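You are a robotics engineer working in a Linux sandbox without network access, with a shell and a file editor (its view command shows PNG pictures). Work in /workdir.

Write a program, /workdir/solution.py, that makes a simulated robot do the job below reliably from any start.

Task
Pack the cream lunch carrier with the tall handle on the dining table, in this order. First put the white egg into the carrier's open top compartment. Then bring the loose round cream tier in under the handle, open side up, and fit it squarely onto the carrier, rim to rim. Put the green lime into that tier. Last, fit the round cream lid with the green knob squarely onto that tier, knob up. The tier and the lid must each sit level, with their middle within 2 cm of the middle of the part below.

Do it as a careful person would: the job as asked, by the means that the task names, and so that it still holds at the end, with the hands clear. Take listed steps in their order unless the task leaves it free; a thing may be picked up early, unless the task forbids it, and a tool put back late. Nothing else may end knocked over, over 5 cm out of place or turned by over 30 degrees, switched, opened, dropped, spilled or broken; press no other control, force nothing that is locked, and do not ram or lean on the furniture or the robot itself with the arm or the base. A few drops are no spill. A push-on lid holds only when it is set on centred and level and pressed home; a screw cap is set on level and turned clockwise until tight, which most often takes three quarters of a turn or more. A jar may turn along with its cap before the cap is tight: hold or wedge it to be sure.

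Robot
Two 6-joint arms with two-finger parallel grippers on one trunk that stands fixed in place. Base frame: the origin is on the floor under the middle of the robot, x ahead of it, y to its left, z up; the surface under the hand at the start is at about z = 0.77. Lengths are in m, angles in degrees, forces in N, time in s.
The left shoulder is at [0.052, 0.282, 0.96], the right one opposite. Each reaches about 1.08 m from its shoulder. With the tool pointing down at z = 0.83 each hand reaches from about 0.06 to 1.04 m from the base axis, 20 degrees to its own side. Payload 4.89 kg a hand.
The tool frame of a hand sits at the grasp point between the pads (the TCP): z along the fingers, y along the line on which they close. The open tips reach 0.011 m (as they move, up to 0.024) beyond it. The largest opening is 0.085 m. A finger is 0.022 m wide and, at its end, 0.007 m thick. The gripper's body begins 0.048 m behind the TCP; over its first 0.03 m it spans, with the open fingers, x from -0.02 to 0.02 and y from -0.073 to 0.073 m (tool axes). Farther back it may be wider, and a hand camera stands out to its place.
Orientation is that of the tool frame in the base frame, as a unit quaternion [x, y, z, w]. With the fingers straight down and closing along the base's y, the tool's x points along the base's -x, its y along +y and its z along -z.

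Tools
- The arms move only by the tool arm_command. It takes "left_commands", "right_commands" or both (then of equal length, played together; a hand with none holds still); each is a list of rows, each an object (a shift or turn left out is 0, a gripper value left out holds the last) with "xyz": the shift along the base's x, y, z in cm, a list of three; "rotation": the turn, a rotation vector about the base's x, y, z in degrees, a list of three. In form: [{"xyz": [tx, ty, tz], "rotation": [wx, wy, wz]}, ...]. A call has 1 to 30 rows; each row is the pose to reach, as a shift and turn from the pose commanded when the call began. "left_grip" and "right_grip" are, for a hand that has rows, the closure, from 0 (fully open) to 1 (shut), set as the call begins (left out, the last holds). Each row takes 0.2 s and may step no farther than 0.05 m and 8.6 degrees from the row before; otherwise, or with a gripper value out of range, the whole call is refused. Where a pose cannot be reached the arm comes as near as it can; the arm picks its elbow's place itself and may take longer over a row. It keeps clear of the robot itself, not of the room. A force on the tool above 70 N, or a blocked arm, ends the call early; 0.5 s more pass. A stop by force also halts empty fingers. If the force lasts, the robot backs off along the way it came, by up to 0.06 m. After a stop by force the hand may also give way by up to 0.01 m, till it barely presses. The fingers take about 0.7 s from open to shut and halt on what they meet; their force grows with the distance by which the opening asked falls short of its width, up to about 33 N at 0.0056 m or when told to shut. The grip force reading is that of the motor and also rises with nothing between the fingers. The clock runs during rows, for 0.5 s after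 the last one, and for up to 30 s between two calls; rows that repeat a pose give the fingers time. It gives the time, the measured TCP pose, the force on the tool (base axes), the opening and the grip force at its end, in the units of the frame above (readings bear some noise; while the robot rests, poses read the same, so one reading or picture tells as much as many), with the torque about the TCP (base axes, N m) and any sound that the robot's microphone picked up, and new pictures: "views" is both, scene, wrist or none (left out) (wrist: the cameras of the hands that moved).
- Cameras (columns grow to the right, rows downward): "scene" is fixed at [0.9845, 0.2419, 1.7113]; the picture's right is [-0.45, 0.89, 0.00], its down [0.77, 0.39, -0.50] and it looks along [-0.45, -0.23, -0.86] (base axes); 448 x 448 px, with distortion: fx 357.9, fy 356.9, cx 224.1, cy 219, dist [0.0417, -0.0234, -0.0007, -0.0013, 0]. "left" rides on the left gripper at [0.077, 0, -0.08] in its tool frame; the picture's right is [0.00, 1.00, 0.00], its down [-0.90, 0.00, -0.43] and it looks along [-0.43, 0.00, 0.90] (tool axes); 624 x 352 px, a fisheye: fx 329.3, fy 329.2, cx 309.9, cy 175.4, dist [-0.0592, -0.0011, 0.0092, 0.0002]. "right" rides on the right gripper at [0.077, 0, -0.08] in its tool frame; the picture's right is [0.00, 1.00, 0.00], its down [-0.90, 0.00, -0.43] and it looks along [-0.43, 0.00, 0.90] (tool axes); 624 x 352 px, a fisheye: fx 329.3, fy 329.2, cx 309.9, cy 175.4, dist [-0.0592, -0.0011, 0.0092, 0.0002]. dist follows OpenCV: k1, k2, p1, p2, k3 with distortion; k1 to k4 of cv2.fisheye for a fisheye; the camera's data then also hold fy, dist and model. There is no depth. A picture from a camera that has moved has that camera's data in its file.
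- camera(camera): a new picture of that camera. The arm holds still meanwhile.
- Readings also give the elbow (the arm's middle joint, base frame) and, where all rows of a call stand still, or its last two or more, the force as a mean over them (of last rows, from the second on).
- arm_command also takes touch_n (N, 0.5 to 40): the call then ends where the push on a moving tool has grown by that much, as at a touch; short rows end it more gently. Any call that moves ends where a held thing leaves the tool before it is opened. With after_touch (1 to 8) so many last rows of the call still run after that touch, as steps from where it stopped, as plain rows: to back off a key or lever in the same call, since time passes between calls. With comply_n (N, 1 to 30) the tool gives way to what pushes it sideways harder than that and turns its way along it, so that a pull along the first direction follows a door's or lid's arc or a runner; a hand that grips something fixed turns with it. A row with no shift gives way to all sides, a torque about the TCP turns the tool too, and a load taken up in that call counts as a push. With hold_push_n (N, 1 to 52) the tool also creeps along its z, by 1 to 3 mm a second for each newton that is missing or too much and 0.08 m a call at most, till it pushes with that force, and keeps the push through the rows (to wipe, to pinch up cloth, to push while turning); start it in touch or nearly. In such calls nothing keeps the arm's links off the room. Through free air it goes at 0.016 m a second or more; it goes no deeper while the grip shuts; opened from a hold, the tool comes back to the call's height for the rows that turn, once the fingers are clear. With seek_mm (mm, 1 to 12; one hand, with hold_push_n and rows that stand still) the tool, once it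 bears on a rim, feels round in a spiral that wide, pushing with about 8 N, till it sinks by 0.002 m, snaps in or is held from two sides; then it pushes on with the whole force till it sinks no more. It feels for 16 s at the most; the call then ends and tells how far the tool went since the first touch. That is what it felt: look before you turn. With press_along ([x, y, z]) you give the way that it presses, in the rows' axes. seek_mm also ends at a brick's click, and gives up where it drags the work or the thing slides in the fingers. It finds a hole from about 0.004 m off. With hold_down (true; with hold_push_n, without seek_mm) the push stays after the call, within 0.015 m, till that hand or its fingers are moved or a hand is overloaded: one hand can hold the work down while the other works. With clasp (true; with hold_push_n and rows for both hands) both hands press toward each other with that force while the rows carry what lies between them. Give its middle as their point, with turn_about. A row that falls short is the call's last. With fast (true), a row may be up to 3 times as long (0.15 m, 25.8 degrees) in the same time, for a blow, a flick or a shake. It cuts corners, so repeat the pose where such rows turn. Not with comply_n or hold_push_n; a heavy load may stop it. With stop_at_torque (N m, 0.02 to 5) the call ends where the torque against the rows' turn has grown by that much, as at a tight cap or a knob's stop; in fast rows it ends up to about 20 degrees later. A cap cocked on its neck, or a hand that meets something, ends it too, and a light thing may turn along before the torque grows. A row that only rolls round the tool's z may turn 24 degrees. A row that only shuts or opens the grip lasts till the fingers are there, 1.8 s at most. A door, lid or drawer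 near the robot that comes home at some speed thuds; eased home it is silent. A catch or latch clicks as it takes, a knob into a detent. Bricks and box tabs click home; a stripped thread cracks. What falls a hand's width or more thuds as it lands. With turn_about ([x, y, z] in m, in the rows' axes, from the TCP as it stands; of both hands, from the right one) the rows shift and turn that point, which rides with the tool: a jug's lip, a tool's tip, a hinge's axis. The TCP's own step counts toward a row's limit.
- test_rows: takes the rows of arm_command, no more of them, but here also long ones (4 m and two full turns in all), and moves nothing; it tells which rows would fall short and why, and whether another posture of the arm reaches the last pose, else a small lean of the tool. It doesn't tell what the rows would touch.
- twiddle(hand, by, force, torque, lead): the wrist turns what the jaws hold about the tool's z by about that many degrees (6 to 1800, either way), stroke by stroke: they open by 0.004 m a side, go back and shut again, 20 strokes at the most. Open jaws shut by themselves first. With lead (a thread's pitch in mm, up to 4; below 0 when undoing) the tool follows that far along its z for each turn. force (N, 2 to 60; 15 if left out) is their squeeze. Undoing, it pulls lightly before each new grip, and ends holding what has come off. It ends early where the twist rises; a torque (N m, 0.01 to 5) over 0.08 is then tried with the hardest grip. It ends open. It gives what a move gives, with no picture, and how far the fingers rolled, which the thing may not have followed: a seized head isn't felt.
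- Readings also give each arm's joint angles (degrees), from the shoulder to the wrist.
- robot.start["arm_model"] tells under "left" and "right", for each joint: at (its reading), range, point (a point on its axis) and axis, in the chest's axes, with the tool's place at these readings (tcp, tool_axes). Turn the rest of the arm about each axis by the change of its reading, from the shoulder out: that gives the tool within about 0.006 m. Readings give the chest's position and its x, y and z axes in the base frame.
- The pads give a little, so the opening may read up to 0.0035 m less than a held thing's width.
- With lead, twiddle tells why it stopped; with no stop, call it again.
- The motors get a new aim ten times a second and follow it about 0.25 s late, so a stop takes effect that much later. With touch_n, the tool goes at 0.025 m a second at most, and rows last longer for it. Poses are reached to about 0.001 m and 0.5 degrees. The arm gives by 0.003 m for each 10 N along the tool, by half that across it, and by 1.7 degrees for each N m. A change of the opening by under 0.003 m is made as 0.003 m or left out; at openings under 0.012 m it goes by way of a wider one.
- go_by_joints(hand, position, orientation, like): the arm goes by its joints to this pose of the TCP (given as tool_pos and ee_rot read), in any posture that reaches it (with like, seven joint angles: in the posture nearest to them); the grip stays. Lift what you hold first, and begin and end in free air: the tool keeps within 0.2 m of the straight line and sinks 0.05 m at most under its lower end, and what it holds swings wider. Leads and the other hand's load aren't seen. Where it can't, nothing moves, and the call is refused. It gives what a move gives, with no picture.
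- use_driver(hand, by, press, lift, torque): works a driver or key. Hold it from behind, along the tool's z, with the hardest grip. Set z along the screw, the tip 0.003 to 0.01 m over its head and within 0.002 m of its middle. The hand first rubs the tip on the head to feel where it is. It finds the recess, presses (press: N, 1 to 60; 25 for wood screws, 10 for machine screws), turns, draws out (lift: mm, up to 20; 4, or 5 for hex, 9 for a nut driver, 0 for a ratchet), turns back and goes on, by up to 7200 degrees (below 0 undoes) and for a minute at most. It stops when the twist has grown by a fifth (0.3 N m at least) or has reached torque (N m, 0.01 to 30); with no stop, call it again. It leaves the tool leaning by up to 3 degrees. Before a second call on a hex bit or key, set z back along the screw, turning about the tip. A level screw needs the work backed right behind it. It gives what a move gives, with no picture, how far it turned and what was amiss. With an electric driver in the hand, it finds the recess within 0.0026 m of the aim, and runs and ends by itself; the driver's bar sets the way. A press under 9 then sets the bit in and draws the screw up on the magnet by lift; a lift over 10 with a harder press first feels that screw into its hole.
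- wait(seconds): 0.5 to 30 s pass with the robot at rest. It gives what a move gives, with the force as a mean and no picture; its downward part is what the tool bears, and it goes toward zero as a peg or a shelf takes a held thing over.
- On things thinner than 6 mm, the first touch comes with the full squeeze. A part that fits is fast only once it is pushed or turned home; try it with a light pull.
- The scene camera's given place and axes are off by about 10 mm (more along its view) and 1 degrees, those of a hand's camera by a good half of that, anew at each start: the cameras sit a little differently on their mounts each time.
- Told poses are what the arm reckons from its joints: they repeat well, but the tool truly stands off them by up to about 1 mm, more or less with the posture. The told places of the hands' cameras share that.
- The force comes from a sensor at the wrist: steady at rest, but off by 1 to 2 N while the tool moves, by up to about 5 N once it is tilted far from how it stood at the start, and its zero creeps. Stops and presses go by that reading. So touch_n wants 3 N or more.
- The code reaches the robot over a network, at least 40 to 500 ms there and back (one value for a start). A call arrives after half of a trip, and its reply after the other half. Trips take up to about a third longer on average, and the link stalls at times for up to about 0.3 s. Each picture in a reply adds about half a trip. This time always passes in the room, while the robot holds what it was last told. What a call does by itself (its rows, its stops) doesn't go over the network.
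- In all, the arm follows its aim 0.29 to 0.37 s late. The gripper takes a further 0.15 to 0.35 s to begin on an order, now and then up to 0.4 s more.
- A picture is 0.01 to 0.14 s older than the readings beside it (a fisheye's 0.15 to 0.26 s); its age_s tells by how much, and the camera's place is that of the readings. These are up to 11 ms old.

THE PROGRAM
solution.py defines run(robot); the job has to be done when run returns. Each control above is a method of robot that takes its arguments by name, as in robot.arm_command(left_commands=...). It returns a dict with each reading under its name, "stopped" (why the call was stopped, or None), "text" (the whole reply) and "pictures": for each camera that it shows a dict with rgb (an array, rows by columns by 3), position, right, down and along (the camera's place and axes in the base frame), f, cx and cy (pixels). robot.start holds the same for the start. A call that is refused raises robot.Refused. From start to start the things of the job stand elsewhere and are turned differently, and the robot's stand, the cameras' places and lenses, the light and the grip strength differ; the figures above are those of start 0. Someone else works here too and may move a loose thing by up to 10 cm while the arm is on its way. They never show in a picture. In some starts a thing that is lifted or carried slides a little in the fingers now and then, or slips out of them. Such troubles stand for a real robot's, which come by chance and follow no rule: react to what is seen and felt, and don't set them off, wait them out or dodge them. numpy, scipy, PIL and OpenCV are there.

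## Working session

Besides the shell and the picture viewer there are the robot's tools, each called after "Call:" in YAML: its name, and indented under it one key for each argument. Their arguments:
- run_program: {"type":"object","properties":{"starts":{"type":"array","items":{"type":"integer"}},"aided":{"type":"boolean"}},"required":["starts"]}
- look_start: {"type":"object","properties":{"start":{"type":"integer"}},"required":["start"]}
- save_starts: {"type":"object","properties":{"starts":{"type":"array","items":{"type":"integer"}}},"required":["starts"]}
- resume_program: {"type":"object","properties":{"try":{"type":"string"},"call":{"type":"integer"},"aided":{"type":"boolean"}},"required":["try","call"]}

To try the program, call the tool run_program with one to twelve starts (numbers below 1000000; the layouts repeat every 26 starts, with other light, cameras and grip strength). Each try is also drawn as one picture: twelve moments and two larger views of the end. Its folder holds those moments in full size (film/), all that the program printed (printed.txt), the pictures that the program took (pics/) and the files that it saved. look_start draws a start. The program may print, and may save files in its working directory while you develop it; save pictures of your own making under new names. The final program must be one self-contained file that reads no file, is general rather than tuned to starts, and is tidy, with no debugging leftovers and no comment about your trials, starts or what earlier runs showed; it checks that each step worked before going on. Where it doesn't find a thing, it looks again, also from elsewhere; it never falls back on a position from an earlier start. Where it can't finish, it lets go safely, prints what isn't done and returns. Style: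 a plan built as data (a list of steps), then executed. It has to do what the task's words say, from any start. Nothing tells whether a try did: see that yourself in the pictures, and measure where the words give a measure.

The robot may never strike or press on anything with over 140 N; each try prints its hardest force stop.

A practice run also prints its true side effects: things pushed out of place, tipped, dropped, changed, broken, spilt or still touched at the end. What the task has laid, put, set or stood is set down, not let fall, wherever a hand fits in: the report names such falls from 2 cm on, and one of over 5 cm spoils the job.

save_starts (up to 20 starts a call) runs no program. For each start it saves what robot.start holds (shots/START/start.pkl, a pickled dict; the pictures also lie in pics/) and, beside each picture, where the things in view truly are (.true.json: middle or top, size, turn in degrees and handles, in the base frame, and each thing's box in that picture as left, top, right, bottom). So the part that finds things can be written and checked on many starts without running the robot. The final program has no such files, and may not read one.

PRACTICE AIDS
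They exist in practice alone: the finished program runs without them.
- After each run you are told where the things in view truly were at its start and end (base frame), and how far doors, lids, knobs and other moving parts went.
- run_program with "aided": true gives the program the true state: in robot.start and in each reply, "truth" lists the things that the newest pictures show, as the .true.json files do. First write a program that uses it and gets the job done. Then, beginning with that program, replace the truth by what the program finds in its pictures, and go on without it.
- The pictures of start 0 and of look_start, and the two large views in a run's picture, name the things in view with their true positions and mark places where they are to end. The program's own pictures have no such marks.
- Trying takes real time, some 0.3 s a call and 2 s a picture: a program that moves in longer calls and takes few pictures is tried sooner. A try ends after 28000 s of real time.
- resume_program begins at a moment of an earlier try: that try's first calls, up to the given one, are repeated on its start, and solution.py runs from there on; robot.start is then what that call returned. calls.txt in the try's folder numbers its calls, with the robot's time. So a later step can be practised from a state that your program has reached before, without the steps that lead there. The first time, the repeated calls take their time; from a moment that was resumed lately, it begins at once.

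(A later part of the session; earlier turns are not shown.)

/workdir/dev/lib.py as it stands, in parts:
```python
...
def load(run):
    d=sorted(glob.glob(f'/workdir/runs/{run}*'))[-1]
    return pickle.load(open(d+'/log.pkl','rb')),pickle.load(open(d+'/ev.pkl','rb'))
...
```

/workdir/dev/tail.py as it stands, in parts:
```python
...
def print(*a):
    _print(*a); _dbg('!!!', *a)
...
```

View /tmp/m.png

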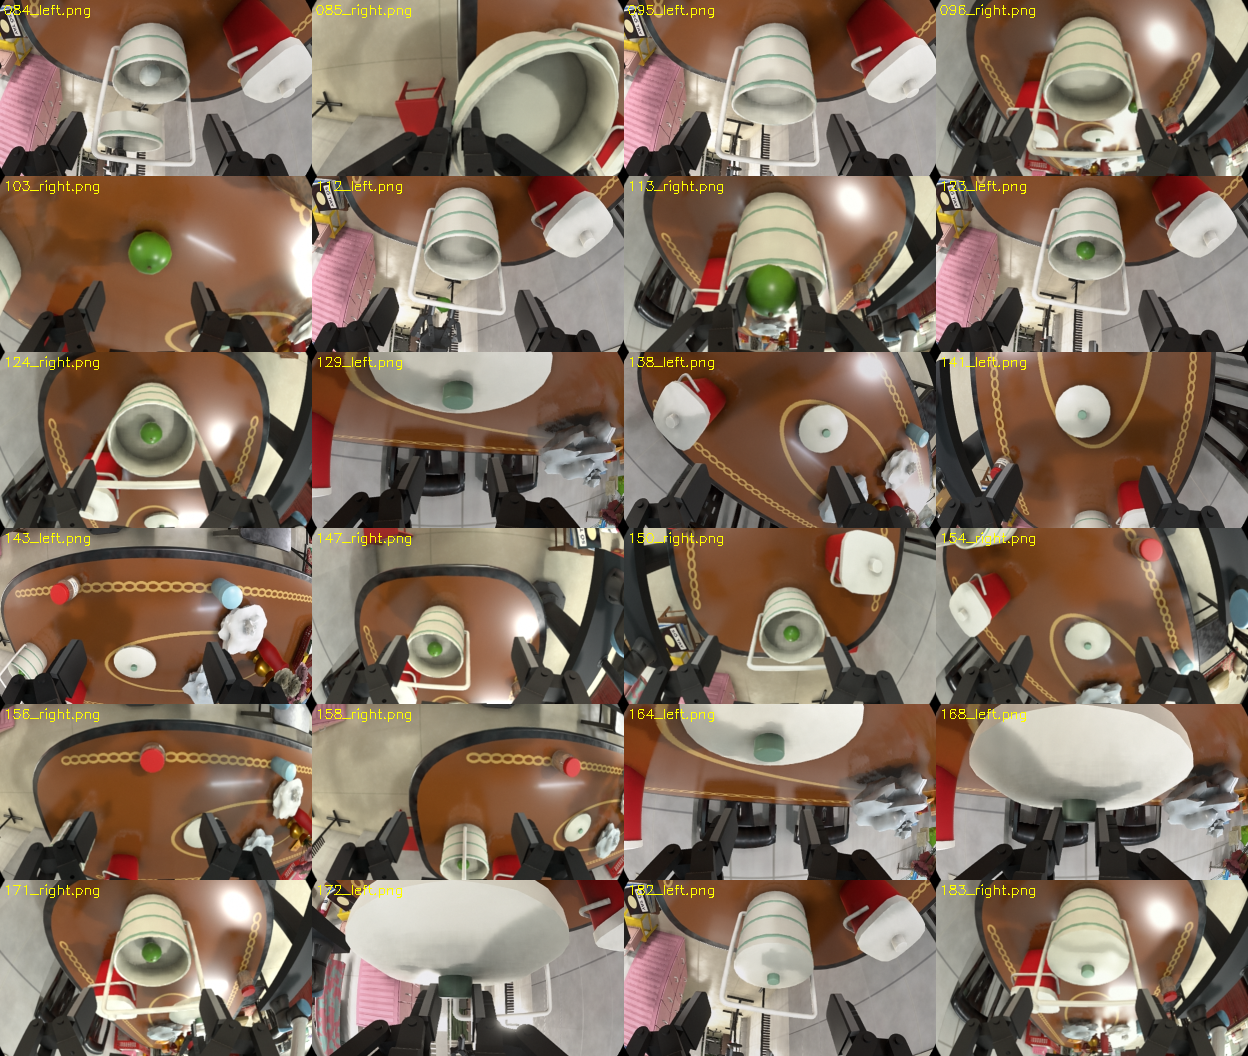

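```bash
cd /workdir/dev && python3 - <<'E'
import glob,cv2,json,numpy as np
d='/workdir/runs/019_start368/'
ims=[cv2.imread(d+'film/'+n) for n in ('08_199s.png','09_239s.png','10_304s.png')]
print([i.shape for i in ims])
cv2.imwrite('/tmp/m.png',np.hstack(ims))
for n in ('129_left','138_left','141_left','143_left','158_right','164_left','168_left'):
    p=json.load(open(d+'pics/'+n+'.json')); print(n,np.round(p['position'],3),np.round(p['along'],2))
E
```

```text
[(400, 640, 3), (400, 640, 3), (400, 640, 3)]
129_left [0.611 0.266 0.869] [ 0.94  0.25 -0.25]
138_left [0.696 0.056 1.238] [ 0.3   0.31 -0.9 ]
141_left [0.74  0.436 1.239] [ 0.01 -0.43 -0.9 ]
143_left [0.303 0.36  1.239] [ 0.43  0.   -0.9 ]
158_right [ 0.323 -0.22   1.239] [ 0.43 -0.   -0.9 ]
164_left [0.612 0.265 0.869] [ 0.93  0.25 -0.25]
168_left [0.612 0.265 0.868] [ 0.94  0.25 -0.25]
```

View /tmp/m.png

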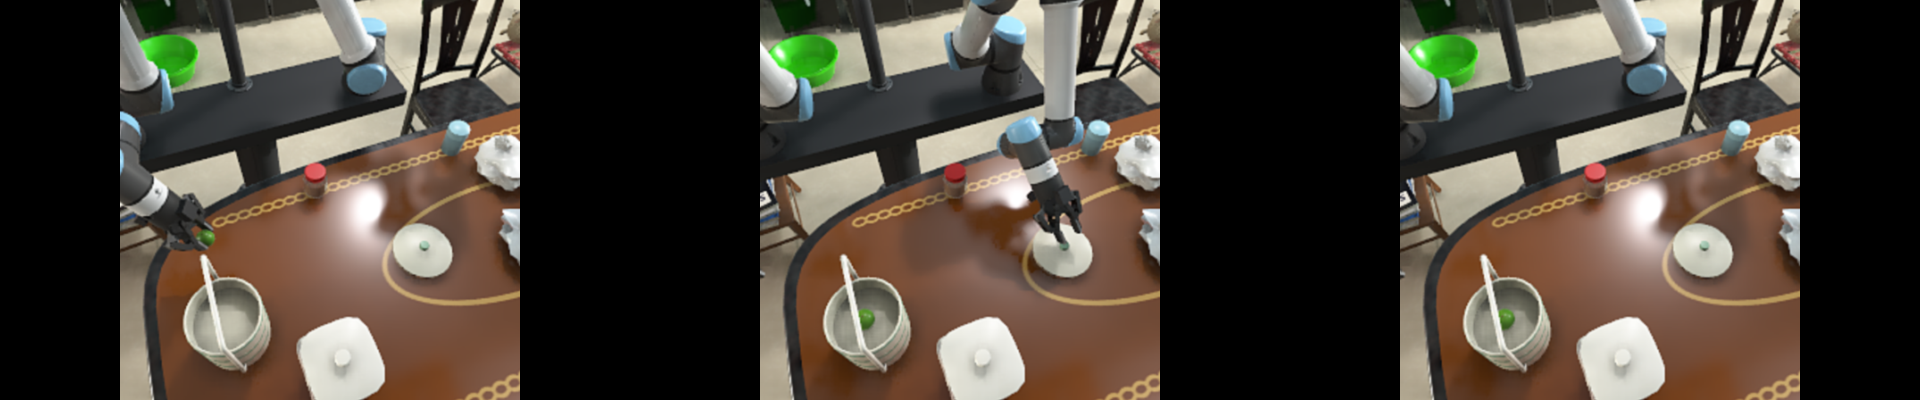

